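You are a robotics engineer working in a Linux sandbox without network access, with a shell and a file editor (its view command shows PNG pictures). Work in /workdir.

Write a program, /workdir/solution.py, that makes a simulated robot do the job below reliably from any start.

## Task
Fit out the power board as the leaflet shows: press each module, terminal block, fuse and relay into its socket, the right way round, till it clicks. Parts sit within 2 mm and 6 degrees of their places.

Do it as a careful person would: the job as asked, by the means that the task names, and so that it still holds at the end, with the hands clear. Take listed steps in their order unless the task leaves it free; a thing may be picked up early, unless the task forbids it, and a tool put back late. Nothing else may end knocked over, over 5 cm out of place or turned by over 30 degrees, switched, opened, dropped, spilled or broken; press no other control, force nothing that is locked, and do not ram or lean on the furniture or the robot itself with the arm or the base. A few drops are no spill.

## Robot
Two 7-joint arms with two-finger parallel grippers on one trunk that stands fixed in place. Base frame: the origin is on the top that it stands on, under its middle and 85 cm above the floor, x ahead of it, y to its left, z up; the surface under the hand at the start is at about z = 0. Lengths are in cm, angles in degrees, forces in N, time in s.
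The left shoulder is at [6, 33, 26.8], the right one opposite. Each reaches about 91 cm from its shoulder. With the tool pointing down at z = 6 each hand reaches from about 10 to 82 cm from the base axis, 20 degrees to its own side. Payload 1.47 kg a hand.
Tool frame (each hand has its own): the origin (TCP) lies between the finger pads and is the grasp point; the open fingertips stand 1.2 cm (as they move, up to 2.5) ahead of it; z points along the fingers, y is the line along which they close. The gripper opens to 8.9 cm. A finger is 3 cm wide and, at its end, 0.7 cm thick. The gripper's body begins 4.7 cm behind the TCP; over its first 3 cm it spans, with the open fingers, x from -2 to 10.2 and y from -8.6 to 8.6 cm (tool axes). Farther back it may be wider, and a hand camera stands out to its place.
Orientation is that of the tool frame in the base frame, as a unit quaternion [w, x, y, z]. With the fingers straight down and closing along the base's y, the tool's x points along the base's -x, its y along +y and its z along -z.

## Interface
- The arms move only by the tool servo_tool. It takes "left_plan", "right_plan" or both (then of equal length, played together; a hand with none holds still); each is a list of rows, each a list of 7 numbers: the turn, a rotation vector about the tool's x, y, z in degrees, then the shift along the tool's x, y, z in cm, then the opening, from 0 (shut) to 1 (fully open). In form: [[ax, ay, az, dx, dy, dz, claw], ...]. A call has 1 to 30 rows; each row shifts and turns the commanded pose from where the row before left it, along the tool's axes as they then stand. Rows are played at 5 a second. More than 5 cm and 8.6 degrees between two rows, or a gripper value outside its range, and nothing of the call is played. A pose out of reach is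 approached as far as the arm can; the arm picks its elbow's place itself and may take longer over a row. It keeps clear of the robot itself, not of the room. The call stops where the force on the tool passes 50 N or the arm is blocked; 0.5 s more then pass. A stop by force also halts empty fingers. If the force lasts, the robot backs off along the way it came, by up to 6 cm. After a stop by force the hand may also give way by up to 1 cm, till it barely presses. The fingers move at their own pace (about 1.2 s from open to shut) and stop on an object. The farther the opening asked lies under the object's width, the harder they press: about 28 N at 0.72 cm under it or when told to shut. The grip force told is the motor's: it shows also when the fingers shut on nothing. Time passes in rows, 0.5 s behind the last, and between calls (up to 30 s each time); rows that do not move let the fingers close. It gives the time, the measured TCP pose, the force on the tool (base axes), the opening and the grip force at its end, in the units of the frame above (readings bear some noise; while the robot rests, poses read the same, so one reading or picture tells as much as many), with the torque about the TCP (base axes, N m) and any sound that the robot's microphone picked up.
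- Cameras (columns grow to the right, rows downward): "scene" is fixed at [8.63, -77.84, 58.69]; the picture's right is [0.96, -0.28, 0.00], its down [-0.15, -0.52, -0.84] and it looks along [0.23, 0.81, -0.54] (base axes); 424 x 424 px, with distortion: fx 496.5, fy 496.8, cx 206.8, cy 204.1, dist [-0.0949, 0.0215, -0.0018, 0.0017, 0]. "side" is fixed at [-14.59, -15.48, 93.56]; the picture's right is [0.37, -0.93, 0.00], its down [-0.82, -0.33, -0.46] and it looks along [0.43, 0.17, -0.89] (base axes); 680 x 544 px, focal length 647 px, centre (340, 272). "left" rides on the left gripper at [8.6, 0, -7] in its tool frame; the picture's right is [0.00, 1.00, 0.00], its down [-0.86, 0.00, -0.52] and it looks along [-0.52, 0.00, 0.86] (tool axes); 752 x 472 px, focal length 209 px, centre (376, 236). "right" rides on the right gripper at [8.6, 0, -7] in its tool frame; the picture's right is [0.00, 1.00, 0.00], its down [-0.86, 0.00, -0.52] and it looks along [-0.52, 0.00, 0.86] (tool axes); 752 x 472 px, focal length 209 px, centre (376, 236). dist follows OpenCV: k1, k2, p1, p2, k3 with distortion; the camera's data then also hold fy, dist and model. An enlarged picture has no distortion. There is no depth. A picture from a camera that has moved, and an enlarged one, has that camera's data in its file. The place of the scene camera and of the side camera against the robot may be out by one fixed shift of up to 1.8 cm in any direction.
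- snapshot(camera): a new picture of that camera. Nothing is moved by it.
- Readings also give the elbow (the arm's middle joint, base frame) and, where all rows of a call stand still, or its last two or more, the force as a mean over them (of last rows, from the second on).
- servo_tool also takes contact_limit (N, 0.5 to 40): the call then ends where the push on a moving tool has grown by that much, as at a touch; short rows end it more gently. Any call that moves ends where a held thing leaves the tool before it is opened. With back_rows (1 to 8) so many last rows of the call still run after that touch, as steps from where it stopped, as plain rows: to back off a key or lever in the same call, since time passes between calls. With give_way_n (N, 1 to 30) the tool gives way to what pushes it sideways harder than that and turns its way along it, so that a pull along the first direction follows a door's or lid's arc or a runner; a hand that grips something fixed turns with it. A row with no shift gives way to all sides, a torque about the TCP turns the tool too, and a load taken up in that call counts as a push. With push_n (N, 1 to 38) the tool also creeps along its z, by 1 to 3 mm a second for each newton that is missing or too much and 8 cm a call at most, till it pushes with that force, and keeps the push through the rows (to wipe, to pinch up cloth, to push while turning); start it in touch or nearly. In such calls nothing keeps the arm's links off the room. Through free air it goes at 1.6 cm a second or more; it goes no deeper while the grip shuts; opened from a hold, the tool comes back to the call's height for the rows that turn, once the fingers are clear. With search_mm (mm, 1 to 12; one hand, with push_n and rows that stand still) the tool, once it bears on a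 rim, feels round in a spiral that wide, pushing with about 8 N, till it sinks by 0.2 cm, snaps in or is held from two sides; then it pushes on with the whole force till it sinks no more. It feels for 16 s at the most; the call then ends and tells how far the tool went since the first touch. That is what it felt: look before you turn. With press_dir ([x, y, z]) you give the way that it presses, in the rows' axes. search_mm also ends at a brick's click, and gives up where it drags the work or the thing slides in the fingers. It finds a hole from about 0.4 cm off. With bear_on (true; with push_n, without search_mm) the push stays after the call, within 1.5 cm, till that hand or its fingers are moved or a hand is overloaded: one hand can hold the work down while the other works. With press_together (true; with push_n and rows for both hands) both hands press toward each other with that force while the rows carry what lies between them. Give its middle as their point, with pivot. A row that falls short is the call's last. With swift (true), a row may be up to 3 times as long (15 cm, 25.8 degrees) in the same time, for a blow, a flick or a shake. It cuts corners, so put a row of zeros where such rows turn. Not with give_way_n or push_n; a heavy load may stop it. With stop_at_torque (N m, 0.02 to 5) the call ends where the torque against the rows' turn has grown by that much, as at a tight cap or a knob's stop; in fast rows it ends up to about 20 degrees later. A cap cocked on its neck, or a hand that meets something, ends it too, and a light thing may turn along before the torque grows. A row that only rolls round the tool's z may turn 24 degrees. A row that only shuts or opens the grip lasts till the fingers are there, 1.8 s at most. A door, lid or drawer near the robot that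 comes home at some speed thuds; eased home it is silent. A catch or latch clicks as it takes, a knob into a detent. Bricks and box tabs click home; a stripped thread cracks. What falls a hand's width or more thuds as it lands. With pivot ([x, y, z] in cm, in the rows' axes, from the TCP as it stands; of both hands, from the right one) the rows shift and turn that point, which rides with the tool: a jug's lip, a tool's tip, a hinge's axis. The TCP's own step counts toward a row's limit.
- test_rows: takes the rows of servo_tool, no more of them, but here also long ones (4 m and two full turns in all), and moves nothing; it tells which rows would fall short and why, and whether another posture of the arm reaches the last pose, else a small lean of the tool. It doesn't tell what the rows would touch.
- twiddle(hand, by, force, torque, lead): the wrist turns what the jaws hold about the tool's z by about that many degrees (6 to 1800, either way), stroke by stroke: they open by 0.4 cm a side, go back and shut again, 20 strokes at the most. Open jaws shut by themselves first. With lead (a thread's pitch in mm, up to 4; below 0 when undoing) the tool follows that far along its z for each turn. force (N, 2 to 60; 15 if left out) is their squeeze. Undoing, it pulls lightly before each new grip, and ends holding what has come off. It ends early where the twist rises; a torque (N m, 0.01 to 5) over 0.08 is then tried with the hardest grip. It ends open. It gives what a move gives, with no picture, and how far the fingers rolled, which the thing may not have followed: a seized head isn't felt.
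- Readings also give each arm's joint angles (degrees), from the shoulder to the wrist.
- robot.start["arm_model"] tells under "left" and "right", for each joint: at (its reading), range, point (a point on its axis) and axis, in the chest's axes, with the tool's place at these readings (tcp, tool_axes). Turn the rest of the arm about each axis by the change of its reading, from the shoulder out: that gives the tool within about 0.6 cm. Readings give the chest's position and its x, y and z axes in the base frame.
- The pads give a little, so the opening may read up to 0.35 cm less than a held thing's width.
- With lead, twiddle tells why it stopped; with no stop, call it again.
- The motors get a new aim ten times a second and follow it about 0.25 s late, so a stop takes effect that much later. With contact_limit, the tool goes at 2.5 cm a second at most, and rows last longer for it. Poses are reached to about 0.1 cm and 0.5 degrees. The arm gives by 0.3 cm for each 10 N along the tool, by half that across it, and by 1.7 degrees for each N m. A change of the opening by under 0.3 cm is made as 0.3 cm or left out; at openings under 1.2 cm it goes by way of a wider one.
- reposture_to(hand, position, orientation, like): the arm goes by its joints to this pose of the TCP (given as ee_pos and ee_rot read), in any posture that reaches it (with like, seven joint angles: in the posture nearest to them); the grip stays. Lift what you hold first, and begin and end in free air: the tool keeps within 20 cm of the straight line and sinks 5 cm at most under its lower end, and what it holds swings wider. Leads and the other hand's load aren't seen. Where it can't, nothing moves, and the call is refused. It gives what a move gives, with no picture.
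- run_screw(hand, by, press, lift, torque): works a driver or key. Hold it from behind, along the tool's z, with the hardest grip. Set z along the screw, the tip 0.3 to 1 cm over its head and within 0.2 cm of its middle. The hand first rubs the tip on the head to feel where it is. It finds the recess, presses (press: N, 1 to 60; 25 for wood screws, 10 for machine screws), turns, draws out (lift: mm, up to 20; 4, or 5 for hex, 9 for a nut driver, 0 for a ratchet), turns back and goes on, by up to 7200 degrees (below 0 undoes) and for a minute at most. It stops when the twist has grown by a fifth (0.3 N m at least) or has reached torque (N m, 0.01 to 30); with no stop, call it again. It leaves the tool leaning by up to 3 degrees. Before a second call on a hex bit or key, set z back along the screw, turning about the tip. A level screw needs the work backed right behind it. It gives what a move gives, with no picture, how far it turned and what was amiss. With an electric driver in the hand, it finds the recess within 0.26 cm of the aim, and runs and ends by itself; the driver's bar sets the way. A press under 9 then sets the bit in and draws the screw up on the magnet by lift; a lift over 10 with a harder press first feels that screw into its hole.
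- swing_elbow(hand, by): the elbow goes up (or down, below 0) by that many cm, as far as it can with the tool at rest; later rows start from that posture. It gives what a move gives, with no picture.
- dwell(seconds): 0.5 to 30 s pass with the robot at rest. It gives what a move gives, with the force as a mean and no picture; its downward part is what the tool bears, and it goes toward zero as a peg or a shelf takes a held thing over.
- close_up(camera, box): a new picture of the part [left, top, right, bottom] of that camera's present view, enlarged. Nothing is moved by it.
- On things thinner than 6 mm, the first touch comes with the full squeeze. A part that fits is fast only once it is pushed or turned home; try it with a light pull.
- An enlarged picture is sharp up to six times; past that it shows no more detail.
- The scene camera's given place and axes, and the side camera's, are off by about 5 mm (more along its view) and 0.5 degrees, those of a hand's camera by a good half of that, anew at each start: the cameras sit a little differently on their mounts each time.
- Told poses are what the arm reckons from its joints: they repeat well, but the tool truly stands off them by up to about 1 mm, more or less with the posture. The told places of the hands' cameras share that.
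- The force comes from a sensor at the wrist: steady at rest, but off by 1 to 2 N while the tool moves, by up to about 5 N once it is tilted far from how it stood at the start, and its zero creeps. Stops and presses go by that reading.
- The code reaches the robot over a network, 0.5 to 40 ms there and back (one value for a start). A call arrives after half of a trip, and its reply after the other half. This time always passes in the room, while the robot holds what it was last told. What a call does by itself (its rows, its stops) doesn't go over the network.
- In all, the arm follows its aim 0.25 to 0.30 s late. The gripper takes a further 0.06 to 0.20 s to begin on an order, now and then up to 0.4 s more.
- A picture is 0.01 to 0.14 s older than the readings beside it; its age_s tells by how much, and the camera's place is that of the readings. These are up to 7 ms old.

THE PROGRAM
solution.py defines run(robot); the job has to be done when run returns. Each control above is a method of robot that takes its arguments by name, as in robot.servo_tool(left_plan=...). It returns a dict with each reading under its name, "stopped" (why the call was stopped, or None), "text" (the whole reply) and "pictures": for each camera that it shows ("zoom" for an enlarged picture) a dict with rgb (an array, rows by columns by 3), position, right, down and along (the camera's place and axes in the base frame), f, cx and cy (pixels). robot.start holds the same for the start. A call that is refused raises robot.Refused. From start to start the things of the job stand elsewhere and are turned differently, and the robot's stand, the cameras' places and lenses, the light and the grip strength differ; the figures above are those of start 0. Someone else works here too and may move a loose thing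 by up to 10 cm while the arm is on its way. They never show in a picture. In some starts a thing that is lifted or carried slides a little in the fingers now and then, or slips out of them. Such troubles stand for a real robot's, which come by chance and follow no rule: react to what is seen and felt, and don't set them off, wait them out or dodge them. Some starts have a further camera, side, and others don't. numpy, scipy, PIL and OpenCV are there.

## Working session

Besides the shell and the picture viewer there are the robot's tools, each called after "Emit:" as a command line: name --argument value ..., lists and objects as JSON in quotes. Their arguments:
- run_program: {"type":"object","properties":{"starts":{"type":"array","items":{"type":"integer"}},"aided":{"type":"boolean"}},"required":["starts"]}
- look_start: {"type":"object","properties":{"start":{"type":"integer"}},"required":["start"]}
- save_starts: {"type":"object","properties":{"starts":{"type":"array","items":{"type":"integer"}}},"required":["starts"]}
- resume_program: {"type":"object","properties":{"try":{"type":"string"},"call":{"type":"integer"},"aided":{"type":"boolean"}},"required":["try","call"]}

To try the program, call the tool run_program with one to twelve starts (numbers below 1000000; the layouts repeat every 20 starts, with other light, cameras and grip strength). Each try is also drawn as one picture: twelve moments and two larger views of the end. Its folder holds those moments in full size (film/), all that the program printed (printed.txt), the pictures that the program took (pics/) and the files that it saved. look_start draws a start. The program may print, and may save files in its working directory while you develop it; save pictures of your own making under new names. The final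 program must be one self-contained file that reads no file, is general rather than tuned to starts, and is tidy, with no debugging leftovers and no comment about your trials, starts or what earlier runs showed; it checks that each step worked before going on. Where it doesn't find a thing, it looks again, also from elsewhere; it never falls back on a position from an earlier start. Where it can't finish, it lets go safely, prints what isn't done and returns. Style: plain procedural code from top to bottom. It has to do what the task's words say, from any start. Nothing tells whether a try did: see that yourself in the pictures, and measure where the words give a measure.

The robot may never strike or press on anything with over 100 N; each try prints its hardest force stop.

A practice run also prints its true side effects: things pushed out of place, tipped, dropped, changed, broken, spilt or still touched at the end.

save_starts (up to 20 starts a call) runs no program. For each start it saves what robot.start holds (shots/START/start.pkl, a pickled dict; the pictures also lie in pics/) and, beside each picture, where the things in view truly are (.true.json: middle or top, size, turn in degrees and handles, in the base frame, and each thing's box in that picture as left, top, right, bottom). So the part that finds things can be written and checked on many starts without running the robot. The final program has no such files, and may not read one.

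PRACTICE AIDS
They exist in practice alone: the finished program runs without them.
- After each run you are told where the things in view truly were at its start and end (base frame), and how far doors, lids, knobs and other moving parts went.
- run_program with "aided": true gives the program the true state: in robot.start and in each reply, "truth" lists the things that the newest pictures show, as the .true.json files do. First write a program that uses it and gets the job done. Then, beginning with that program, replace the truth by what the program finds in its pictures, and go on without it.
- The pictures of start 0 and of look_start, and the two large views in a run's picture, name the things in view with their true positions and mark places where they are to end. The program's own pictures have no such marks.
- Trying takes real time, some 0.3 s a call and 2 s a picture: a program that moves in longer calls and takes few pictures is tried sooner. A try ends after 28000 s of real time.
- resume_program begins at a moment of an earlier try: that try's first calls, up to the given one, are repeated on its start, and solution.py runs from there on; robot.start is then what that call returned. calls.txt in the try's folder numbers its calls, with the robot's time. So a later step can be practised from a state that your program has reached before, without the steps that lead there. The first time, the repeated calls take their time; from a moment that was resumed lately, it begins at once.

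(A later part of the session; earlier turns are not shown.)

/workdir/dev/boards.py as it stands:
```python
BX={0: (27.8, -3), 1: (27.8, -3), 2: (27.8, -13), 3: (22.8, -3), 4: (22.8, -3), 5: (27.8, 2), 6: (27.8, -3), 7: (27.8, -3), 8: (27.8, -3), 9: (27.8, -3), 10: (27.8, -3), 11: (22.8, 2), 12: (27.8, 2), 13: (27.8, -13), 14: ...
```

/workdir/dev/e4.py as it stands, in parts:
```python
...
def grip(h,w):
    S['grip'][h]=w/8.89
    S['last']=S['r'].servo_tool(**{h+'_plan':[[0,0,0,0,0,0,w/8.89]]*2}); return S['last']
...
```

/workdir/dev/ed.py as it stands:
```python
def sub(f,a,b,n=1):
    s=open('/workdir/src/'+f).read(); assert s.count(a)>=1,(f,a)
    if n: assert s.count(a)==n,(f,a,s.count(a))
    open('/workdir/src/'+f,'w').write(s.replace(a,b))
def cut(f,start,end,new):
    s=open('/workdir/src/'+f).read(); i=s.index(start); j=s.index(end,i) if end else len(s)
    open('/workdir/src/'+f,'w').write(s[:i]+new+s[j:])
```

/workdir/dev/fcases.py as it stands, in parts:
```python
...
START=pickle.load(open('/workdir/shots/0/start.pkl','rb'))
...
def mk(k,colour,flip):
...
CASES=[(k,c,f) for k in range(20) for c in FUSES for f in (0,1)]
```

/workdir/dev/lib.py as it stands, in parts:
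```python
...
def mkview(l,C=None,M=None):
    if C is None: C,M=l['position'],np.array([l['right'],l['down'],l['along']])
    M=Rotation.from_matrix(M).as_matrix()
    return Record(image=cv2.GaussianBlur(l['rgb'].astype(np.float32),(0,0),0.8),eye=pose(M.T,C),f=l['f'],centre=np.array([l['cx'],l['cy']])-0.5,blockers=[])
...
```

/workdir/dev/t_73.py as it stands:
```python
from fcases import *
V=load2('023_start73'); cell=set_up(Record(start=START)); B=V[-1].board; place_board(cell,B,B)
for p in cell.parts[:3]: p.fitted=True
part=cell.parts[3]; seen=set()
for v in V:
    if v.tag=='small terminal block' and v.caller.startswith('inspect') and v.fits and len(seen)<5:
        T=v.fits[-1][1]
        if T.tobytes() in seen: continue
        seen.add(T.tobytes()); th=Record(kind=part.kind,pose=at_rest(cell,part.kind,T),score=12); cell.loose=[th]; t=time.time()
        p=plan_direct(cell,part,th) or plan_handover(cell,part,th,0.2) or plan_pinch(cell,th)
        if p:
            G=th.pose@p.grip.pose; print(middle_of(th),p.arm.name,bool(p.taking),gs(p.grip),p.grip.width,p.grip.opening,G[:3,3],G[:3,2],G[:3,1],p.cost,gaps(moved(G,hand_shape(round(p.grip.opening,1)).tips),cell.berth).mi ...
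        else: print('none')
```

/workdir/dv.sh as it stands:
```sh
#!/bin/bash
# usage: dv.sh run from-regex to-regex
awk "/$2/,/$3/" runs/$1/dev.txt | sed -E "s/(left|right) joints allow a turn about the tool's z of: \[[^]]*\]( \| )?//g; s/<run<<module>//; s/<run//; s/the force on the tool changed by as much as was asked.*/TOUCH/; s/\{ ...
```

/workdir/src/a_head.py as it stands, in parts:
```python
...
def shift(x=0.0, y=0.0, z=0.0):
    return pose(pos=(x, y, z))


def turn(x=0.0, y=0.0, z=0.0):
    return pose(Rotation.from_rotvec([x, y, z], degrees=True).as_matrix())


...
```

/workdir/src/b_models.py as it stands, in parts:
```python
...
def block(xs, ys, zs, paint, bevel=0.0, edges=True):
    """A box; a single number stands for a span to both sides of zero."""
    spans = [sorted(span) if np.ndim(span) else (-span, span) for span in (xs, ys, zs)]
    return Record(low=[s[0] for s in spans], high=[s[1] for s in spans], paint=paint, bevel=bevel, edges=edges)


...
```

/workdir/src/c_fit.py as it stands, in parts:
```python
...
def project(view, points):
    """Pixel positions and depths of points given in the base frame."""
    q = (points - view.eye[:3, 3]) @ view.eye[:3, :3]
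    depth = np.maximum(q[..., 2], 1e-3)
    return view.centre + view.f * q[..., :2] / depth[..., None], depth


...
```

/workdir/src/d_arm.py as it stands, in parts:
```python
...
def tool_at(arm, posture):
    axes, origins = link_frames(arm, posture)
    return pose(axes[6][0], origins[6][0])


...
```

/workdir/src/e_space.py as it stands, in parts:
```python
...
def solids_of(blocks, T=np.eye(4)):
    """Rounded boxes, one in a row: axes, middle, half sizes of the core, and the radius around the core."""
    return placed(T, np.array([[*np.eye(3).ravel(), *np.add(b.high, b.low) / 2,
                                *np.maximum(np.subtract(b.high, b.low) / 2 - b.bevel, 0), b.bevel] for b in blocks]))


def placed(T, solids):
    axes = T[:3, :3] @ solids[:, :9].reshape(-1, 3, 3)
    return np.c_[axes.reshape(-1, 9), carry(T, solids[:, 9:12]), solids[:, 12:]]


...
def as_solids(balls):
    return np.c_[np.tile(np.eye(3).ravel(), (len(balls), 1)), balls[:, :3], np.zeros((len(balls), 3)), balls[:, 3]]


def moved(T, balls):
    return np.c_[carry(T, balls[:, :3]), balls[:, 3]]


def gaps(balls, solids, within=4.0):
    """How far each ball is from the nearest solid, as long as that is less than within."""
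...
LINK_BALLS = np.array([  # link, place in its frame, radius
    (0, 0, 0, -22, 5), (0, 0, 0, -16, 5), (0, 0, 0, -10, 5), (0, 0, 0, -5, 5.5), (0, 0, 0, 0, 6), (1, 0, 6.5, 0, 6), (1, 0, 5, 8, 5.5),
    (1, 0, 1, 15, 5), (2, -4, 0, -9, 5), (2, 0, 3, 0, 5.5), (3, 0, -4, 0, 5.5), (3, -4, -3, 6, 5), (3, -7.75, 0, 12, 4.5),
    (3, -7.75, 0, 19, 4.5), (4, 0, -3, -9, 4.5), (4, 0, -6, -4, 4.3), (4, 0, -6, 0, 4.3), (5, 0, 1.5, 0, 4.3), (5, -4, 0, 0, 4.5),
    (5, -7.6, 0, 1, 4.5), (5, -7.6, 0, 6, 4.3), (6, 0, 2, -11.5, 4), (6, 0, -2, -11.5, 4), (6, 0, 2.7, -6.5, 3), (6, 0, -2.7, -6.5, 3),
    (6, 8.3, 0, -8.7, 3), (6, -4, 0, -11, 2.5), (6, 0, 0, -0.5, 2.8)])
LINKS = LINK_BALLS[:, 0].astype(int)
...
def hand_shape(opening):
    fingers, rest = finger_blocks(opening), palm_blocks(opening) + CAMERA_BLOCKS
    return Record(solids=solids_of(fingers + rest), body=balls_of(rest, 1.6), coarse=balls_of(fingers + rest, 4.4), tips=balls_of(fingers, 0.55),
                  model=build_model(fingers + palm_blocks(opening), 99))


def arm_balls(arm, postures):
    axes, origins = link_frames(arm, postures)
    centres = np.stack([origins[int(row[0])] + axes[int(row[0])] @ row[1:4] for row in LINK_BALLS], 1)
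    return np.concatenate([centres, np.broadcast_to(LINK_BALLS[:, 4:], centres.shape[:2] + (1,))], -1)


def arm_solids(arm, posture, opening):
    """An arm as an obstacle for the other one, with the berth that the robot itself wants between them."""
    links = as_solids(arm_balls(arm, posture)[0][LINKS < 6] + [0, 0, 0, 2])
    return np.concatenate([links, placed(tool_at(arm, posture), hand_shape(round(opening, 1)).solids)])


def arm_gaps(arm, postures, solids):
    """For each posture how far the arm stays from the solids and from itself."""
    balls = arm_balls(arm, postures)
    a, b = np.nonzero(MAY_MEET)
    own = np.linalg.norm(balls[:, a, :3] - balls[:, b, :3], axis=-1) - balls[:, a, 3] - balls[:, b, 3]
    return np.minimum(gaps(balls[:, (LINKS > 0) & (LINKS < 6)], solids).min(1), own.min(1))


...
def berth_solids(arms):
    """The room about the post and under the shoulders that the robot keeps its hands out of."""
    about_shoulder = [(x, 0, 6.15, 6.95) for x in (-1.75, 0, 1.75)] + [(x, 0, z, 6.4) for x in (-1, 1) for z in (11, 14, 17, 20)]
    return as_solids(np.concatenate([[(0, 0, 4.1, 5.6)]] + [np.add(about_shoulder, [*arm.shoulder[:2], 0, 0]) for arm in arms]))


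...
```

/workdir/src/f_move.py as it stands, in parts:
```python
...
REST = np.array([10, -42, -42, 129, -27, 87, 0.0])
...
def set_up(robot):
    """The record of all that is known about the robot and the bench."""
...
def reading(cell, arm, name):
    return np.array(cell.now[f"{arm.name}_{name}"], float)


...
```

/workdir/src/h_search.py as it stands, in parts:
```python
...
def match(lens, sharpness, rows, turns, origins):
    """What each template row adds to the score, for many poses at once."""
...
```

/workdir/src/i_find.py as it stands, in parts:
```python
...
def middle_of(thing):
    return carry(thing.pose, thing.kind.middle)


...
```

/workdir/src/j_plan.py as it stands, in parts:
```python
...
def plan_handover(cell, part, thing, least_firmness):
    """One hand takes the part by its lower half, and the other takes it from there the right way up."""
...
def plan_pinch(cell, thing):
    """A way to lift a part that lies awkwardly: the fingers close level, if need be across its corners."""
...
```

```bash
cd /workdir; for r in runs/02[34]_*; do echo $r $(grep -E "TRY" $r/dev.txt | awk '{printf "%s%s ",($3==0?"":$3),substr($5,1,1)}') $(grep -c STANDING $r/dev.txt); done; for r in 024_start93 024_start80 024_start92; do echo "#### $r"; grep -B7 -E "SETBACK.*(out of reach|no way|met some)" runs/$r/dev.txt | sed -E "s/(left|right) joints allow a turn about the tool's z of: \[[^]]*\]( \| )?//g; s/<run<<module>//; s/ +/ /g" | cut -c1-280; done
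```

```text
runs/023_start71 T T T T T T F -0.12T T T 0
runs/023_start73 T T T T T T T T 0
runs/023_start76 T T T T T T T T T 0
runs/023_start77 T T T T T T T T T 0
runs/024_start80 T T T T T T T T T 0
runs/024_start81 T T T T T T T T T 0
runs/024_start85 T T T T T T T T T 0
runs/024_start88 T T T T T T T T T 0
runs/024_start92 T T T T T T T T F -0.12T 0
runs/024_start93 T T T T T T T T F -0.12T 0
#### 024_start93
PLAN plan_pinch left ax1 w1.34/2.5 f0.62 tip [-0.08 0.1 1.13] z [-0.91 0.07 0.42] cost -11.0 1.7s
#268 t356.0 set_fingers<approach<pick_up l [ 25.78 -29.91 9.84] F [ 0.1 0. -0.2] w 2.56 g 0.0 
 route left 2 0.0s
#269 t357.8 swing<travel<visit l [ 22.4 -28.27 10.7 ] q [49 41 29 86 -7 55 36] 
#270 t359.6 swing<travel<visit l [ 19.3 -32.17 10.47] q [49 54 37 68 -4 66 87] 
 track track<close_in v [61] sup 0.45 d(tool) [-0.01 -0. -0.01] [0. 0. 0.]
#273 t364.2 close_in<pick_up<fit_once l {'contact_limit': 6} [ 17.04 -32.73 5.47] F [0. 0.3 0.2] w 2.56 g 0.0 left hand out of reach, approached as far as the arm can: row 5 (row 5: the arm would meet the robot's body; short by 0.6 cm and 0.0 degrees) 
SETBACK close_in<pick_up<fit_once the left hand did not get where it was sent: out of reach
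#### 024_start80
# 567 swing<swing<travel reposture_to REFUSED it found no way there; nothing moved [31.825375730335175, 54.31999915384161, 83.93475009656697, 114.60763474552392, -87.37952817205087, 108.71784756973084, 131.9353945485119]
# 568 swing<swing<swing reposture_to REFUSED it found no way there; nothing moved [30.212687865167588, 44.8599995769208, 81.21737504828349, 116.60381737276197, -79.83976408602544, 102.90892378486541, 127.91769727425596]
# 569 swing<swing<swing reposture_to REFUSED it found no way there; nothing moved [29.406343932583795, 40.129999788460395, 79.85868752414174, 117.60190868638098, -76.06988204301271, 100.0044618924327, 125.90884863712799]
#570 t738.5 swing<swing<swing r [17.8 12.3 17.02] q [ 31 34 76 118 -72 96 124] 
# 571 swing<swing<swing reposture_to REFUSED it found no way there; nothing moved [29.406343932583795, 40.129999788460395, 79.85868752414174, 117.60190868638098, -76.06988204301271, 100.0044618924327, 125.90884863712799]
 route right None 9.6s
 route right None 9.1s
SETBACK approach<pick_up<fit_once the right arm finds no way to the part
--
 route right 2 0.0s
# 609 swing<travel<visit reposture_to REFUSED it found no way there; nothing moved [56.66258798363155, 38.333010541942116, 53.18549117874007, 104.64207312894857, -73.42014173147633, 109.34992019520746, -48.0]
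# 610 swing<swing<travel reposture_to REFUSED it found no way there; nothing moved [64.73129399181578, 26.51650527097106, 35.292745589370035, 111.27103656447429, -63.56007086573817, 90.67496009760373, -44.55]
# 611 swing<swing<swing reposture_to REFUSED it found no way there; nothing moved [68.76564699590789, 20.608252635485528, 26.346372794685017, 114.58551828223715, -58.630035432869086, 81.33748004880186, -42.825]
# 612 swing<swing<swing reposture_to REFUSED it found no way there; nothing moved [70.78282349795394, 17.654126317742765, 21.873186397342508, 116.24275914111857, -56.16501771643455, 76.66874002440093, -41.962500000000006]
# 613 swing<swing<swing reposture_to REFUSED it found no way there; nothing moved [71.79141174897697, 16.177063158871384, 19.636593198671253, 117.07137957055929, -54.932508858217275, 74.33437001220047, -41.53125]
 route right None 10.4s
SETBACK approach<pick_up<fit_once the right arm finds no way to the part
#### 024_start92
#279 t341.8 set_fingers<approach<pick_up r [ 7. 9.73 10.25] F [ 0.5 0.1 -0.1] w 3.13 g 0.0 
#280 t344.5 swing<travel<visit r [17.18 18.37 10.11] q [ 70 20 8 114 -4 47 -99] 
 track track<close_in v [64] sup 0.40 d(tool) [-0.02 0.01 -0.01] [0. 0. 0.]
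#283 t348.2 close_in<pick_up<fit_once r {'contact_limit': 6} [17.15 18.4 5.04] F [ 0.2 0. -0.1] w 3.13 g 0.0 
 track track<close_in v [64, 65] sup 0.40 d(tool) [ 0.01 -0. 0.01] [0. 0. 0.]
#286 t350.1 close_in<pick_up<fit_once r {'contact_limit': 6} [17.15 18.43 4.61] F [ 0.1 0.1 -0.1] w 3.13 g 0.2 
#287 t352.2 slide_over<pinch<pick_up r {'contact_limit': 3} [17.16 18.44 3.22] F [-0.2 -0.1 1. ] w 3.13 g 0.0 stopped in row 7 (right hand): the force on the tool changed by as much as was asked; the commanded pose now lies on the row's line, as far along as the tool got 
SETBACK slide_over<pinch<pick_up the fingers met something on their way to the red blade fuse
--
#354 t477.0 swing<travel<visit r [ 21.66 -43.21 27.88] q [ 7 -81 -27 155 -22 93 -18] 
#355 t478.7 swing<travel<visit r [ 37.94 -19.66 30.44] q [ 46 -39 -21 139 -9 65 -44] 
#356 t480.2 swing<travel<visit r [22.98 16.8 20.25] q [ 82 2 -10 124 0 38 -67] 
 track track<seen_in_hand v [77] sup 0.39 d(tool) [-0.02 0. -0.01] [-0.07 0.25 -0.14]
 track track<hand_over v [78] sup 0.53 d(tool) [-0.03 0.01 -0.01] [ 0. -0. 0.]
 track track<close_in v [79] sup 0.50 d(tool) [ 0. 0. -0.] [ 0. -0. 0.]
#363 t485.7 close_in<hand_over<fit_once r {'contact_limit': 6} [23.41 17.71 16.58] F [ 0.6 -0.1 -0.4] w 1.73 g 0.0 right hand out of reach, approached as far as the arm can: row 3 (row 3: the arm would meet the other arm; short by 0.3 cm and 0.0 degrees) 
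SETBACK close_in<hand_over<fit_once the right hand did not get where it was sent: out of reach
```

```bash
cd /workdir; export OMP_NUM_THREADS=1 OPENBLAS_NUM_THREADS=1; ./dv.sh 024_start80 "===== yellow" "RESULT yellow" 150 | grep -E "PLAN|SETB|swing|route|pose_in.*," | sed -E 's/reposture_to REFUSED it found no way there; nothing moved/REF/; s/([0-9])\.[0-9]{4,}/\1/g' | head -60;  ./dv.sh 024_start92 "#34[0-9] " "#364" 150 | grep -E "swing|meet"| tail -8
```

```text
#540 t714.5 swing<travel<visit l [30.52 2.63 12.04] q [ 16 -3 37 138 -2 50 53] 
#541 t717.0 swing<travel<visit l [34.36 5.63 9.53] q [ 26 5 23 134 -14 52 148] 
#544 t720.2 swing<travel<visit l [22.12 2.29 9.47] q [-28 -35 88 138 38 65 152] 
 pose_in yellow blade fuse [121, 122] [24.5 18.07 1.62] tilt 46 score 11.9 merit 0.42 lead 4.7
PLAN plan_direct right ax1 w1.86/2.4 f0.30 tip [1.4 0. 0.5] z [ 0. 0. -1.] cost -5.0 0.8s
#547 t724.8 swing<travel<park l [37.36 24.43 32.73] q [ -9 -38 23 133 5 76 76] 
#548 t727.1 swing<travel<park l [27.52 57.91 30.4 ] q [ 8 -41 -41 129 -26 86 -1] 
 route right 2 0.0s
#550 t730.3 swing<travel<visit r [ 28.1 -18.69 21.88] q [ 48 -32 12 151 -28 78 83] 
# 551 swing<travel<visit REF [84, 23, 12, 112
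#552 t732.4 swing<swing<travel r [27.62 0.26 20.46] q [ 67 -4 11 132 -42 72 108] 
# 553 swing<swing<travel REF [84, 23, 12, 112
#554 t733.4 swing<swing<swing r [23.16 9.9 17.11] q [ 72 10 16 122 -50 70 120] 
# 555 swing<swing<swing REF [84, 23, 12, 112
# 556 swing<swing<swing REF [77, 16, 14, 117
#557 t734.2 swing<swing<swing r [21.65 12.09 15.99] q [ 73 13 17 120 -52 70 123] 
# 558 swing<swing<swing REF [77, 16, 14, 117
# 559 swing<travel<visit REF [63, 27, 37, 111
# 560 swing<swing<travel REF [68, 20, 27, 115.714
# 561 swing<swing<swing REF [70, 16, 22, 117
#562 t735.1 swing<swing<swing r [20.98 12.81 15.49] q [ 74 15 18 119 -53 70 125] 
# 563 swing<swing<swing REF [70, 16, 22, 117
# 564 swing<swing<swing REF [72, 15, 19, 118
 route right 2 0.0s
#565 t737.7 swing<travel<visit r [17.92 11.9 17.3 ] q [ 29 35 78 119 -72 97 124] 
# 566 swing<travel<visit REF [35, 73, 89, 110
# 567 swing<swing<travel REF [31, 54, 83, 114
# 568 swing<swing<swing REF [30, 44, 81, 116
# 569 swing<swing<swing REF [29, 40, 79, 117
#570 t738.5 swing<swing<swing r [17.8 12.3 17.02] q [ 31 34 76 118 -72 96 124] 
# 571 swing<swing<swing REF [29, 40, 79, 117
 route right None 9.6s
 route right None 9.1s
SETBACK approach<pick_up<fit_once the right arm finds no way to the part
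#573 t761.4 swing<travel<park r [ 45.22 -26.83 28.88] q [ 15 -4 22 124 -49 91 62] 
#574 t763.3 swing<travel<park r [ 27.51 -57.92 30.41] q [ 8 -41 -41 129 -26 86 -1] 
#575 t766.6 swing<travel<visit l [30.63 17.98 26.79] q [ 71 -38 -33 137 -14 83 -133] 
#579 t773.2 swing<travel<visit l [34.59 21.06 10.04] q [ 68 -27 -49 158 -29 44 -46] 
#582 t777.2 swing<travel<visit l [37.76 23.61 10.1 ] q [ 87 -41 -72 151 -49 56 -157] 
 pose_in yellow blade fuse [125, 126] [24.48 18.01 1.62] tilt 47 score 12.9 merit 0.39 lead 4.7
PLAN plan_direct right ax1 w1.86/2.4 f0.30 tip [1.4 0. 0.5] z [ 0. 0. -1.] cost 3.4 0.7s
 route left 2 0.0s
#585 t782.1 swing<travel<park l [23.71 41.91 22.84] q [ 34 -75 -35 156 -36 99 -59] 
#586 t784.0 swing<travel<park l [27.57 57.95 30.38] q [ 8 -40 -41 129 -26 86 -1] 
 route right 2 0.0s
#588 t786.2 swing<travel<visit r [ 26.83 -30.31 22.6 ] q [ 39 -48 -2 157 -26 86 -5] 
#589 t787.8 swing<travel<visit r [32.75 -7.38 23.76] q [ 63 -12 5 135 -41 77 -27] 
# 590 swing<travel<visit REF [87, 23, 10, 112.087
#591 t788.9 swing<swing<travel r [27.22 6.81 19.47] q [ 69 6 14 123 -49 73 -37] 
# 592 swing<swing<travel REF [87, 23, 10, 112.087
# 593 swing<swing<swing REF [78, 14, 12, 117
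#594 t789.7 swing<swing<swing r [24.85 10.04 17.8 ] q [ 71 11 16 120 -51 72 -39] 
# 595 swing<swing<swing REF [78, 14, 12, 117
#596 t790.5 swing<swing<swing r [23.46 11.56 16.91] q [ 72 13 17 119 -53 72 -40] 
# 597 swing<swing<swing REF [78, 14, 12, 117
# 598 swing<travel<visit REF [65, 28, 35, 111.151
# 599 swing<swing<travel REF [68, 20, 26, 114
# 600 swing<swing<swing REF [70, 16, 21, 116
#601 t791.3 swing<swing<swing r [22.6 12.4 16.28] q [ 73 15 17 118 -54 72 -41] 
# 602 swing<swing<swing REF [70, 16, 21, 116
#660 t873.5 swing<travel<visit r [33.37 16.68 13.04] q [ 60 24 1 101 -2 55 20] 
#661 t876.8 swing<travel<visit r [31.28 8.6 12.74] q [ 64 11 -5 122 1 48 148] 
#692 t902.4 swing<travel<visit r [29.89 16.92 12.95] q [ 64 17 -1 114 7 41 148] 
#695 t906.8 swing<travel<visit r [15.43 16.81 11.46] q [ 73 15 6 118 -2 47 21] 
#699 t911.4 swing<travel<visit r [29.78 18.62 12.33] q [ 62 25 4 102 -2 54 68] 
#712 t926.7 swing<travel<visit r [31.22 3.67 12.65] q [ 76 4 -20 131 1 46 -35] 
#759 t966.2 swing<travel<park r [ 25.44 -38.06 25.43] q [ 20 -73 -21 159 -23 87 -13] 
#760 t967.7 swing<travel<park r [ 27.51 -57.97 30.4 ] q [ 8 -41 -41 129 -26 86 -1] 
```

```bash
cd /workdir/dev; export OMP_NUM_THREADS=1 OPENBLAS_NUM_THREADS=1; cat > t_ref.py <<'E'
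from fcases import *
import re
cell=set_up(Record(start=START)); post=solids_of([block(2.4, 2.4, (-3, 80), None, 2.4)], shift(z=12) @ turn(y=-12))
def info(arm,q):
    b=arm_balls(arm,np.array([q]))[0]; hb=moved(tool_at(arm,q),hand_shape(3.0).coarse)
    g=gaps(b,post,20); k=g.argmin(); gh=gaps(hb,post,20)
    return g[k],k,b[k,:3],gh.min(),gaps(b[LINKS>1],cell.berth,20).min(),gaps(hb,cell.berth,20).min()
ok=[];bad=[]
for f in sorted(glob.glob('/workdir/runs/02[0-9]_*/dev.txt')):
    L=open(f).read().split('\n'); last=None
    for i,l in enumerate(L):
        m=re.match(r'#\d+ t[\d.]+ \S+ ([lr])\s+\[.*?\] q \[(.*?)\]',l)
        if m: last=(cell.arms[m[1]=='l'],np.array(m[2].split(),float)); ok.append(info(*last)+(f[14:25],l[:6]))
        m=re.match(r'# \d+ (\S+) reposture_to REFUSED.*\[(.*)\]',l)
        if m and last is not None and 'REFUSED' not in L[i+1] and not re.match(r'#\d+ t[\d.]+ swing<swing',L[i+1]):
            q=np.array(m[2].split(','),float); bad.append((f[14:25],l[:6],last[0].name,np.round(q),abs(q-last[1]).max().round(),*info(last[0],q),L[i+1][:60]))
for b in bad: print(*[np.round(x,1) if isinstance(x,(float,np.ndarray)) else x for x in b])
ok.sort(key=lambda x:x[0]); print(len(ok))
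for b in ok[:14]: print(*[np.round(x,1) if isinstance(x,(float,np.ndarray)) else x for x in b])
E
python3 t_ref.py | cut -c1-200 | head -60
```

```text
020_start63 # 482  right [  62.   23.   42.  117.  -18.   50. -122.] 6.0 3.6 17 [-1.6  9.8 34.3] 6.4 5.7 6.7    route right 2 0.0s
021_start66 # 308  left [-23. -41.  62. 165.  88.   2.  84.] 7.0 10.6 11 [-3.1 17.5 46.9] 20 11.6 17.1    route left 3 0.0s
021_start73 # 744  left [ 27. -45.  55. 165. 123. -15.   2.] 7.0 10.3 15 [ 6.4 11.7 41.5] 19.6 11.7 13.7 #745 t1231.4 swing<travel<visit l  [23.11  4.78 12.05] q [ 1
023_start71 # 545  left [-49.  53. 139. 173. 103. -53.  96.] 2.0 13.7 16 [10.3 13.3 38.3] 15.4 5.6 6.0    route left 3 0.4s
023_start71 # 550  left [-46.  49. 133. 171.  95. -51.  93.] 8.0 12.6 16 [10.4 11.6 37.3] 15.4 8.1 8.6 #551 t722.3 swing<travel<visit l  [ 26.07 -13.24  32.66] q [
023_start76 # 531  right [ 44.  17.  47. 124. -18.  47. 129.] 2.0 6.4 17 [ 6.1  7.4 35.2] 7.2 6.0 5.8 #532 t667.3 swing<travel<visit r  [ 2.95 12.63 10.47] q [ 80
023_start77 # 371  left [-32.  48. 102. 165.  31. -19. -82.] 7.0 10.2 23 [14.1 -3.2 19.1] 9.1 11.4 10.9    route left 2 0.0s
024_start80 # 564  right [ 72.  16.  20. 118. -54.  71. 126.] 2.0 6.5 17 [ 4.9  9.1 35.2] 12.0 7.3 7.1    route right 2 0.0s
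024_start80 # 571  right [ 29.  40.  80. 118. -76. 100. 126.] 6.0 4.7 17 [ 2.3  8.5 37.2] 9.5 7.6 7.7    route right None 9.6s
024_start80 # 608  right [ 71.  16.  20. 117. -55.  73. -41.] 3.0 7.2 17 [ 5.6  9.4 35.2] 12.8 8.0 7.5    route right 2 0.0s
024_start80 # 613  right [ 72.  16.  20. 117. -55.  74. -42.] 3.0 7.2 17 [ 5.4  9.5 35.5] 12.9 8.2 7.7    route right None 10.4s
024_start92 # 467  right [ 93.  15.  -5. 123.   2.  42. 153.] 2.0 6.8 17 [ 6.   8.5 33.8] 9.7 4.3 4.9 #468 t620.7 swing<travel<visit r  [12.87 12.64  9.66] q [ 75
4222
-0.0 9 [-2.7  7.3 39.3] 20 11.7 12.1 020_start62 #417 t
1.1 16 [ 3.4 -0.1 33.5] 4.8 5.9 5.8 021_start71 #311 t
1.3 16 [ 3.5  0.1 34.2] 4.8 6.5 6.3 021_start71 #241 t
1.3 16 [ 3.5  0.1 34.2] 4.8 6.5 6.3 021_start71 #275 t
1.3 16 [ 3.5  0.1 34.2] 4.8 6.5 6.3 021_start71 #542 t
1.3 16 [ 3.5  0.1 34.2] 4.8 6.5 6.3 021_start71 #603 t
1.6 16 [ 3.8  0.  34.1] 5.1 6.5 6.4 021_start71 #386 t
1.6 16 [ 3.7 -0.3 34.6] 5.3 7.2 7.0 021_start71 #637 t
1.7 16 [ 3.9 -0.  34. ] 4.7 6.1 6.0 021_start71 #345 t
1.7 17 [ 2.2  4.7 35. ] 4.2 6.1 5.2 023_start76 #532 t
1.7 16 [ 3.3 -2.8 34.7] 5.1 5.2 5.2 020_start63 #246 t
1.9 16 [ 3.8 -2.1 34.4] 4.0 8.2 7.9 021_start64 #235 t
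2.1 14 [ 1.7 -2.4 45.5] 9.6 12.0 11.8 023_start71 #56 t6
2.3 18 [ 4.2  5.  29.5] 11.8 9.6 8.9 023_start77 #258 t
```

```bash
cd /workdir/dev; export OMP_NUM_THREADS=1 OPENBLAS_NUM_THREADS=1; python3 - <<'E' | cut -c1-220
import re
s=open('t_ref.py').read()
s=s.replace("g=gaps(b,post,20); k=g.argmin(); gh=gaps(hb,post,20)","o=arm_balls(arm.other,np.array([REST]))[0]; D=np.linalg.norm(b[:,None,:3]-o[:,:3],axis=-1)-b[:,None,3]-o[:,3]; k,j=np.unravel_index(D.argmin(),D.shape); gh=gaps(hb,as_solids(o),20); return D[k,j],k,j,b[k,:3],gh.min()")
s=s.replace("ok[:14]","[x for x in ok if x[4]>-50][:30]")
exec(s)
E
```

```text
020_start63 # 482  right [  62.   23.   42.  117.  -18.   50. -122.] 6.0 7.2 26 3 [-1.2 19.8 19.9] 7.8    route right 2 0.0s
021_start66 # 308  left [-23. -41.  62. 165.  88.   2.  84.] 7.0 35.0 15 5 [21.4 14.2 37.8] 20    route left 3 0.0s
021_start73 # 744  left [ 27. -45.  55. 165. 123. -15.   2.] 7.0 28.0 16 5 [ 8.8  9.5 39.2] 20 #745 t1231.4 swing<travel<visit l  [23.11  4.78 12.05] q [ 1
023_start71 # 545  left [-49.  53. 139. 173. 103. -53.  96.] 2.0 31.5 16 5 [10.3 13.3 38.3] 20    route left 3 0.4s
023_start71 # 550  left [-46.  49. 133. 171.  95. -51.  93.] 8.0 29.7 16 5 [10.4 11.6 37.3] 20 #551 t722.3 swing<travel<visit l  [ 26.07 -13.24  32.66] q [
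023_start76 # 531  right [ 44.  17.  47. 124. -18.  47. 129.] 2.0 6.8 22 3 [ 6.8 16.7 21.8] 6.6 #532 t667.3 swing<travel<visit r  [ 2.95 12.63 10.47] q [ 80
023_start77 # 371  left [-32.  48. 102. 165.  31. -19. -82.] 7.0 13.5 25 5 [15.9 -7.  27.1] 13.6    route left 2 0.0s
024_start80 # 564  right [ 72.  16.  20. 118. -54.  71. 126.] 2.0 7.4 19 4 [ 4.  16.  31.7] 8.0    route right 2 0.0s
024_start80 # 571  right [ 29.  40.  80. 118. -76. 100. 126.] 6.0 7.8 22 4 [ 9.  15.6 24.2] 7.8    route right None 9.6s
024_start80 # 608  right [ 71.  16.  20. 117. -55.  73. -41.] 3.0 6.9 19 4 [ 5.  16.3 31.5] 8.2    route right 2 0.0s
024_start80 # 613  right [ 72.  16.  20. 117. -55.  74. -42.] 3.0 6.9 19 4 [ 5.  16.3 31.7] 8.3    route right None 10.4s
024_start92 # 467  right [ 93.  15.  -5. 123.   2.  42. 153.] 2.0 5.3 26 3 [ 6.5 19.9 20.2] 5.7 #468 t620.7 swing<travel<visit r  [12.87 12.64  9.66] q [ 75
4222
2.4 25 5 [ 11.9 -17.7  25.2] 2.4 020_start67 #958 t
2.9 26 3 [16.6 30.6 21.4] 3.2 021_start71 #1276 
2.9 21 4 [ 17.8 -29.3  23.1] 2.5 023_start77 #320 t
3.0 26 5 [ 13.3 -20.4  22. ] 2.3 021_start69 #169 t
3.0 22 3 [ 18.4 -31.   21.5] 3.1 021_start73 #530 t
3.1 26 3 [14.6 25.9 22.7] 3.7 023_start76 #557 t
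3.2 25 5 [ -1.  -19.7  18.7] 3.1 020_start63 #246 t
3.2 25 3 [13.5 24.3 19.5] 3.6 021_start71 #736 t
3.3 25 5 [ 11.7 -16.8  29.8] 3.6 021_start64 #543 t
3.5 25 3 [ 17.8 -31.2  22. ] 4.2 021_start73 #533 t
3.5 25 5 [  8.4 -17.   19.6] 4.0 023_start77 #165 t
3.5 25 5 [  6.4 -17.1  18.8] 3.9 021_start71 #165 t
3.5 26 5 [ 16.3 -27.3  23. ] 4.2 020_start62 #228 t
3.5 26 3 [15.7 26.9 20.4] 3.7 020_start63 #603 t
3.6 22 3 [15.9 24.4 21.4] 3.4 020_start63 #578 t
3.6 25 3 [ 17.9 -35.   22.8] 3.4 021_start70 #294 t
3.7 26 5 [ 13.3 -19.   22.2] 4.7 023_start77 #168 t
3.7 21 3 [15.2 23.5 21.6] 3.5 021_start66 #449 t
3.7 25 3 [13.7 23.8 19.2] 3.6 023_start71 #367 t
3.8 22 5 [ 12.3 -15.7  22.8] 4.1 021_start71 #1479 
3.8 25 3 [14.  24.  19.3] 3.7 023_start71 #467 t
3.8 22 5 [  8.3 -13.9  22.7] 3.7 021_start64 #235 t
3.8 25 5 [ 17.1 -23.1  24.8] 4.6 021_start73 #472 t
3.8 20 5 [ 13.6 -15.5  28.1] 4.5 024_start81 #236 t
3.9 21 3 [ 19.4 -32.6  21.2] 3.8 021_start73 #535 t
3.9 26 3 [17.2 29.  21.6] 4.5 024_start88 #422 t
4.0 25 5 [ 10.7 -17.4  19.7] 3.9 024_start85 #226 t
4.0 25 3 [13.6 23.5 18.9] 5.0 020_start62 #550 t
4.0 22 3 [14.1 22.2 22. ] 3.9 021_start64 #518 t
4.0 26 3 [15.7 25.9 22. ] 4.5 021_start66 #466 t
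```

```bash
cd /workdir/dev; export OMP_NUM_THREADS=1 OPENBLAS_NUM_THREADS=1; cat > t_arm.py <<'E'
from fcases import *
cell=set_up(Record(start=START)); ims=[]
for cam in ('side','scene'):
    p=START['pictures'][cam]; v=mkview(p); im=cv2.resize(np.ascontiguousarray(p['rgb'][...,::-1]),None,fx=2,fy=2)
    for arm in cell.arms:
        print(arm.name,arm.signs)
        for b in arm_balls(arm,reading(cell,arm,'joint angles')[None])[0]:
            px,d=project(v,b[None,:3])
            if d[0]>5: cv2.circle(im,tuple((2*px[0]).round().astype(int)),int(2*b[3]*v.f/d[0]),(0,0,255),1,cv2.LINE_AA)
    ims.append(im)
cv2.imwrite('/tmp/m.png',ims[0])
E
python3 t_arm.py
```

```text
right [1 1 1 1 1 1 1]
left [-1  1 -1  1 -1  1 -1]
right [1 1 1 1 1 1 1]
left [-1  1 -1  1 -1  1 -1]
```

View /tmp/m.png

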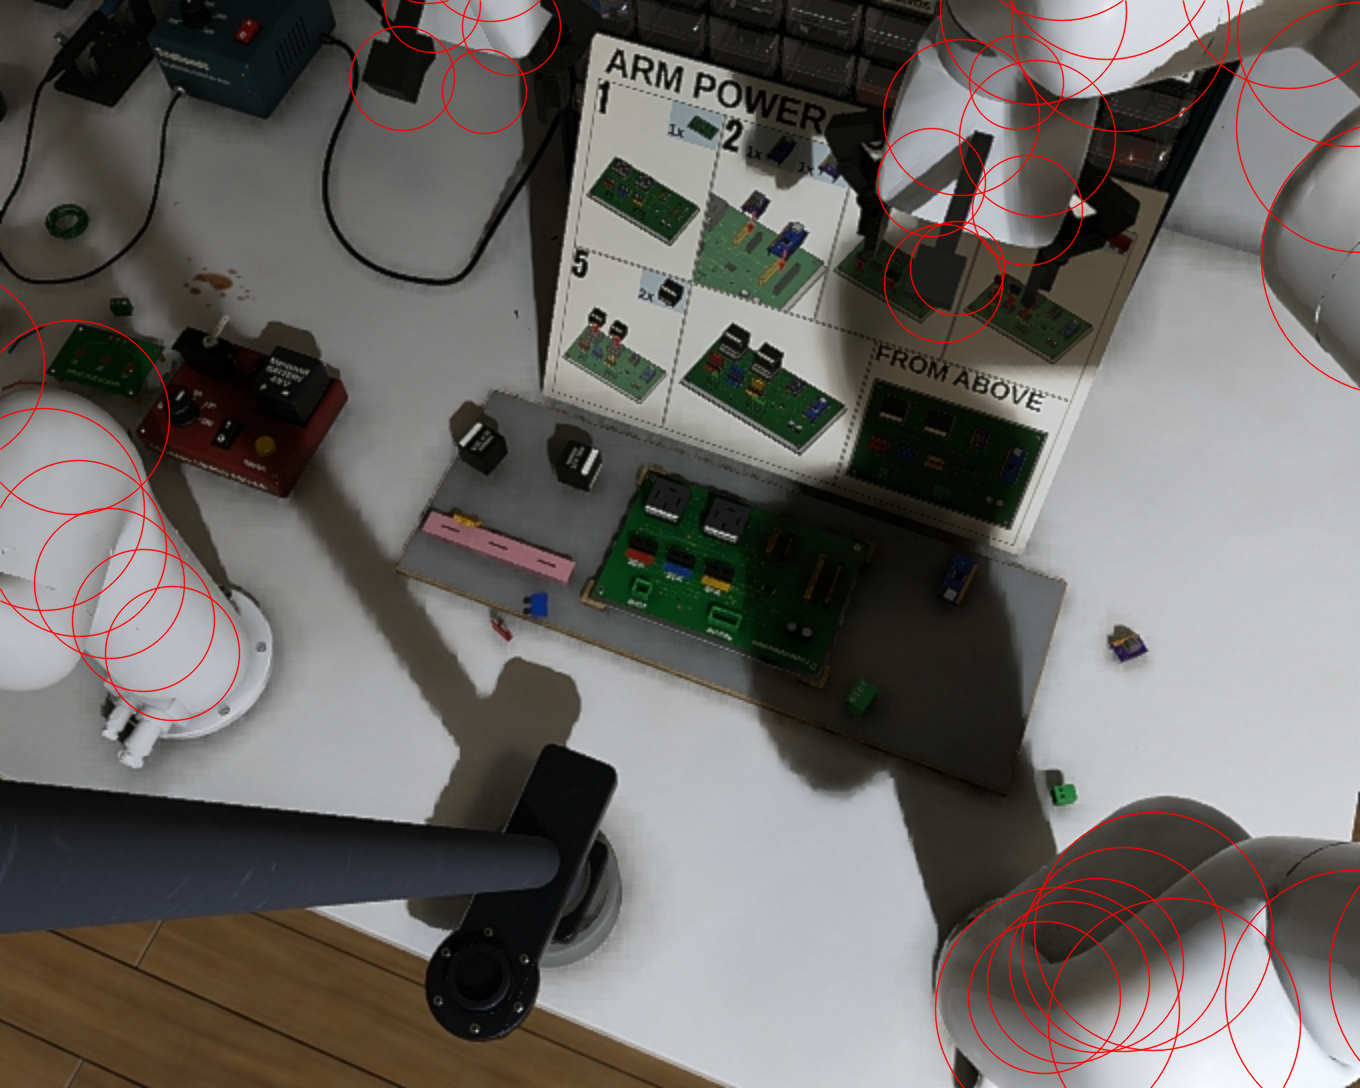

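```bash
cd /workdir/dev; export OMP_NUM_THREADS=1 OPENBLAS_NUM_THREADS=1; python3 - <<'E'
exec(open('/workdir/dev/ed.py').read())
sub('e_space.py','''    centres = np.stack([origins[int(row[0])] + axes[int(row[0])] @ row[1:4] for row in LINK_BALLS], 1)''','''    mirror = np.array([1, arm.signs[0], 1])
    centres = np.stack([origins[link] + axes[link] @ (mirror * row[1:4]) for link, row in zip(LINKS, LINK_BALLS)], 1)''')
sub('e_space.py','''[(x, 0, 6.15, 6.95) for''','''[(x, 0, 6.15, 7.25) for''')
sub('e_space.py','''[(x, 0, z, 6.4) for''','''[(x, 0, z, 6.5) for''')
E
sed -i "s/cv2.imwrite('\/tmp\/m.png',ims\[0\])/cv2.imwrite('\/tmp\/m.png',np.hstack([ims[0][:848,:700],ims[1]]))/" t_arm.py; python3 t_arm.py; python3 t_73.py | cut -c1-150; python3 - <<'E' | cut -c1-220
s=open('t_ref.py').read()
s=s.replace("g=gaps(b,post,20); k=g.argmin(); gh=gaps(hb,post,20)","o=arm_balls(arm.other,np.array([REST]))[0]; D=np.linalg.norm(b[:,None,:3]-o[:,:3],axis=-1)-b[:,None,3]-o[:,3]; k,j=np.unravel_index(D.argmin(),D.shape); gh=gaps(hb,as_solids(o),20); return D[k,j],k,j,b[k,:3],gh.min(),arm_gaps(arm,np.array([q]),post+[0]*9+[0,0,900,0,0,0,0] if 0 else placed(shift(z=900),post))")
s=s.replace("ok[:14]","ok[:10]")
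exec(s)
E
```

```text
right [1 1 1 1 1 1 1]
left [-1  1 -1  1 -1  1 -1]
right [1 1 1 1 1 1 1]
left [-1  1 -1  1 -1  1 -1]
[ 15.845 -32.962   0.795] left False ax1 f0.55 1.6152463965008095 2.815246396500809 [ 16.065 -33.018   3.012] [-0.422 -0.019 -0.906] [ 0.044 -0.999 -0
[ 15.776 -32.901   0.795] left False ax1 f0.51 1.6152427045562132 2.815242704556213 [ 16.107 -32.953   3.012] [-0.422 -0.018 -0.906] [ 0.042 -0.999 -0
[ 15.827 -32.914   0.795] left False ax1 f0.53 1.6152414719009864 2.815241471900986 [ 16.103 -32.968   3.012] [-0.422 -0.017 -0.906] [ 0.04  -0.999 -0
[ 15.78  -32.912   0.795] left False ax1 f0.51 1.6152412941604872 2.8152412941604874 [ 16.111 -32.964   3.012] [-0.422 -0.017 -0.906] [ 0.041 -0.999 -
[ 15.835 -32.898   0.795] left False ax1 f0.55 1.6152413611699923 2.815241361169992 [ 16.055 -32.957   3.012] [-0.422 -0.014 -0.906] [ 0.032 -0.999 -0
020_start63 # 482  right [  62.   23.   42.  117.  -18.   50. -122.] 6.0 2.1 19 6 [-3.3 17.3 32.8] 2.1 [4.]    route right 2 0.0s
021_start66 # 308  left [-23. -41.  62. 165.  88.   2.  84.] 7.0 36.7 13 5 [ 9.9 17.8 42.1] 20 [-0.6]    route left 3 0.0s
021_start73 # 744  left [ 27. -45.  55. 165. 123. -15.   2.] 7.0 29.2 17 5 [ 7.6 11.9 35.6] 20 [0.2] #745 t1231.4 swing<travel<visit l  [23.11  4.78 12.05] q [ 1
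023_start71 # 545  left [-49.  53. 139. 173. 103. -53.  96.] 2.0 32.0 23 5 [17.2 11.9 19.9] 20 [-1.1]    route left 3 0.4s
023_start71 # 550  left [-46.  49. 133. 171.  95. -51.  93.] 8.0 30.6 23 5 [18.3  9.9 19.3] 20 [-1.7] #551 t722.3 swing<travel<visit l  [ 26.07 -13.24  32.66] q [
023_start76 # 531  right [ 44.  17.  47. 124. -18.  47. 129.] 2.0 1.3 22 5 [ 6.8 16.7 21.8] 0.5 [4.] #532 t667.3 swing<travel<visit r  [ 2.95 12.63 10.47] q [ 80
023_start77 # 371  left [-32.  48. 102. 165.  31. -19. -82.] 7.0 13.5 25 5 [15.9 -7.  27.1] 13.6 [1.7]    route left 2 0.0s
024_start80 # 564  right [ 72.  16.  20. 118. -54.  71. 126.] 2.0 1.3 19 5 [ 4.  16.  31.7] 2.8 [4.]    route right 2 0.0s
024_start80 # 571  right [ 29.  40.  80. 118. -76. 100. 126.] 6.0 2.0 22 5 [ 9.  15.6 24.2] 2.0 [4.]    route right None 9.6s
024_start80 # 608  right [ 71.  16.  20. 117. -55.  73. -41.] 3.0 0.9 19 5 [ 5.  16.3 31.5] 3.6 [4.]    route right 2 0.0s
024_start80 # 613  right [ 72.  16.  20. 117. -55.  74. -42.] 3.0 0.9 19 5 [ 5.  16.3 31.7] 3.6 [4.]    route right None 10.4s
024_start92 # 467  right [ 93.  15.  -5. 123.   2.  42. 153.] 2.0 0.7 20 5 [ 8.  16.1 27.9] 0.2 [4.] #468 t620.7 swing<travel<visit r  [12.87 12.64  9.66] q [ 75
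4222
0.2 26 5 [ 9.  19.1 25.2] 0.9 [4.] 023_start71 #581 t
0.7 22 5 [11.7 19.5 22.7] 0.5 [4.] 020_start63 #402 t
1.0 22 5 [ 6.4 16.7 22.3] 0.3 [4.] 023_start76 #520 t
1.0 22 5 [ 8.6 17.3 22.3] 0.3 [4.] 023_start76 #512 t
1.0 20 5 [ 8.4 15.9 27.6] 0.7 [4.] 024_start92 #459 t
1.3 22 5 [14.1 22.2 22. ] 1.4 [4.] 021_start64 #518 t
1.4 19 5 [ 5.8 16.  32.1] 4.1 [4.] 024_start80 #601 t
1.4 20 5 [12.7 17.9 27.7] 1.2 [4.] 021_start69 #474 t
1.5 22 5 [14.7 22.1 22.9] 0.9 [4.] 023_start76 #535 t
1.5 22 5 [ 7.4 16.4 21.9] 0.7 [4.] 023_start76 #517 t
```

View /tmp/m.png

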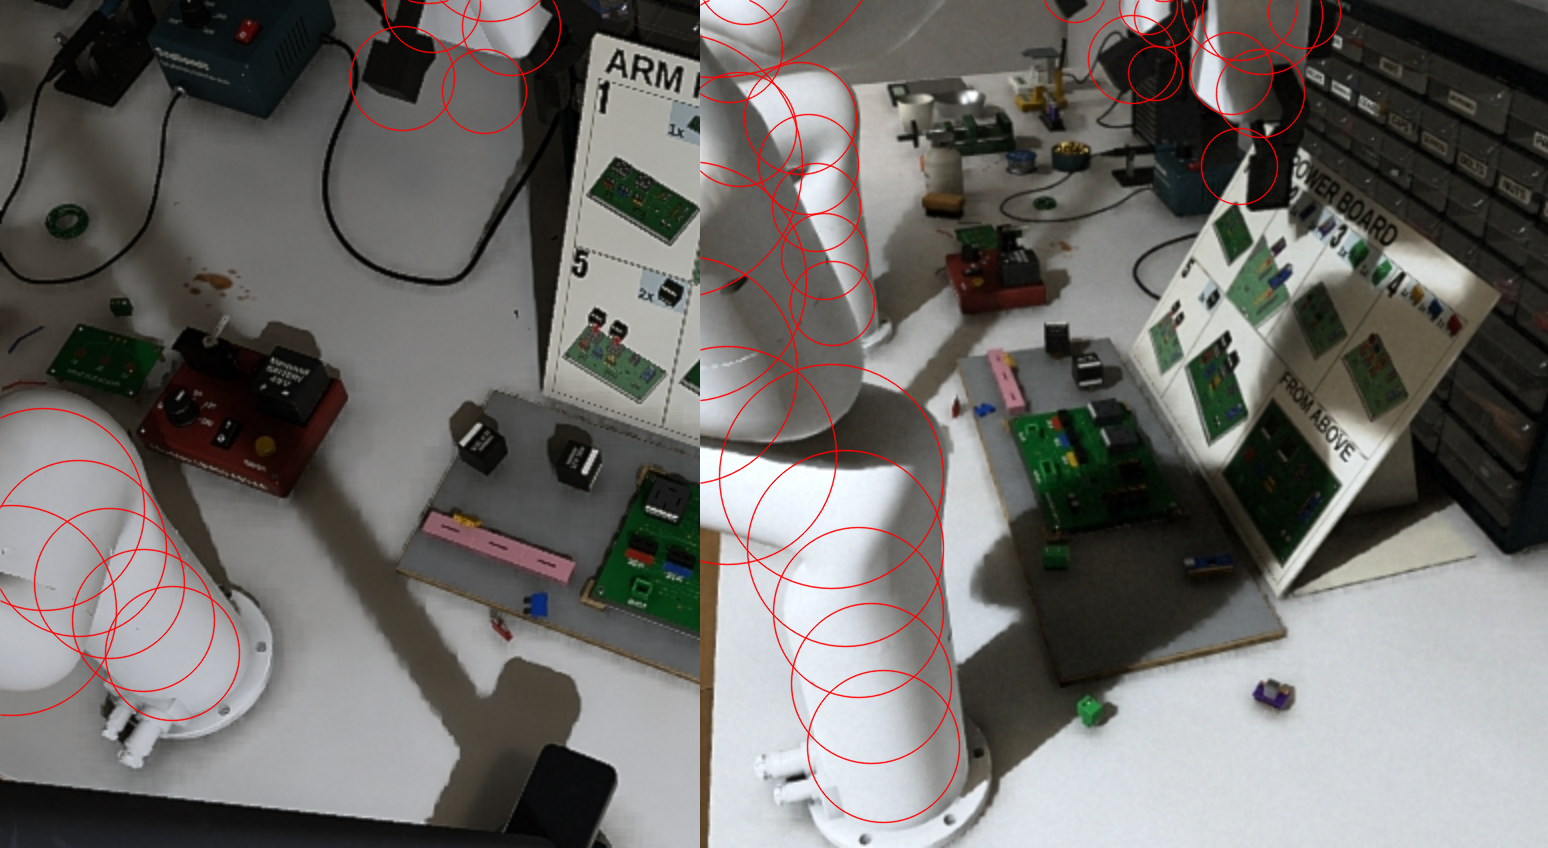

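```bash
cd /workdir/dev; export OMP_NUM_THREADS=1 OPENBLAS_NUM_THREADS=1; python3 - <<'E'
exec(open('/workdir/dev/ed.py').read())
sub('e_space.py','[LINKS < 6] + [0, 0, 0, 2])','[LINKS < 6] + [0, 0, 0, 1.2])')
E
cat > t_flat.py <<'E'
from fcases import *
def one(c):
    cell,th,part=mk(*c)
    if th is None: return None
    t=time.time(); p=plan_handover(cell,part,th,0.2); how='H'
    if not p: p=plan_pinch(cell,th); how='P'
    return c,how if p else '-',p and (p.arm.name,round(p.grip.firmness,2),round(p.cost,1)),np.round(middle_of(th),1)
if __name__=='__main__':
    R=[r for r in Pool(2).map(one,CASES,1) if r]
    from collections import Counter; print(Counter(r[1] for r in R))
    for r in R:
        if r[1]=='-' or r[1]=='P' and (r[2][1]<0.45 or r[2][2]>-8): print(*r)
E
time python3 t_flat.py
```

```text
Counter({'P': 57, 'H': 23})
(3, 'blue', 0) P ('right', np.float64(0.32), np.float64(-6.4)) [5.1 7.3 0.2]
(3, 'blue', 1) P ('right', np.float64(0.27), np.float64(-5.4)) [5.1 7.3 0.2]
(4, 'yellow', 0) P ('right', np.float64(0.29), np.float64(-7.7)) [14.2 23.9  0.2]
(4, 'yellow', 1) P ('right', np.float64(0.38), np.float64(-10.2)) [14.2 23.9  0.2]
(11, 'yellow', 0) P ('right', np.float64(0.21), np.float64(-3.6)) [17.5 28.9  0.2]
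(11, 'yellow', 1) P ('right', np.float64(0.16), np.float64(-2.9)) [17.5 28.9  0.2]
(16, 'yellow', 0) P ('right', np.float64(0.27), np.float64(-6.9)) [11.1 24.2  0.2]
(16, 'yellow', 1) P ('right', np.float64(0.27), np.float64(-6.9)) [11.1 24.2  0.2]
real	1m28.789s
user	2m53.959s
sys	0m1.132s
```

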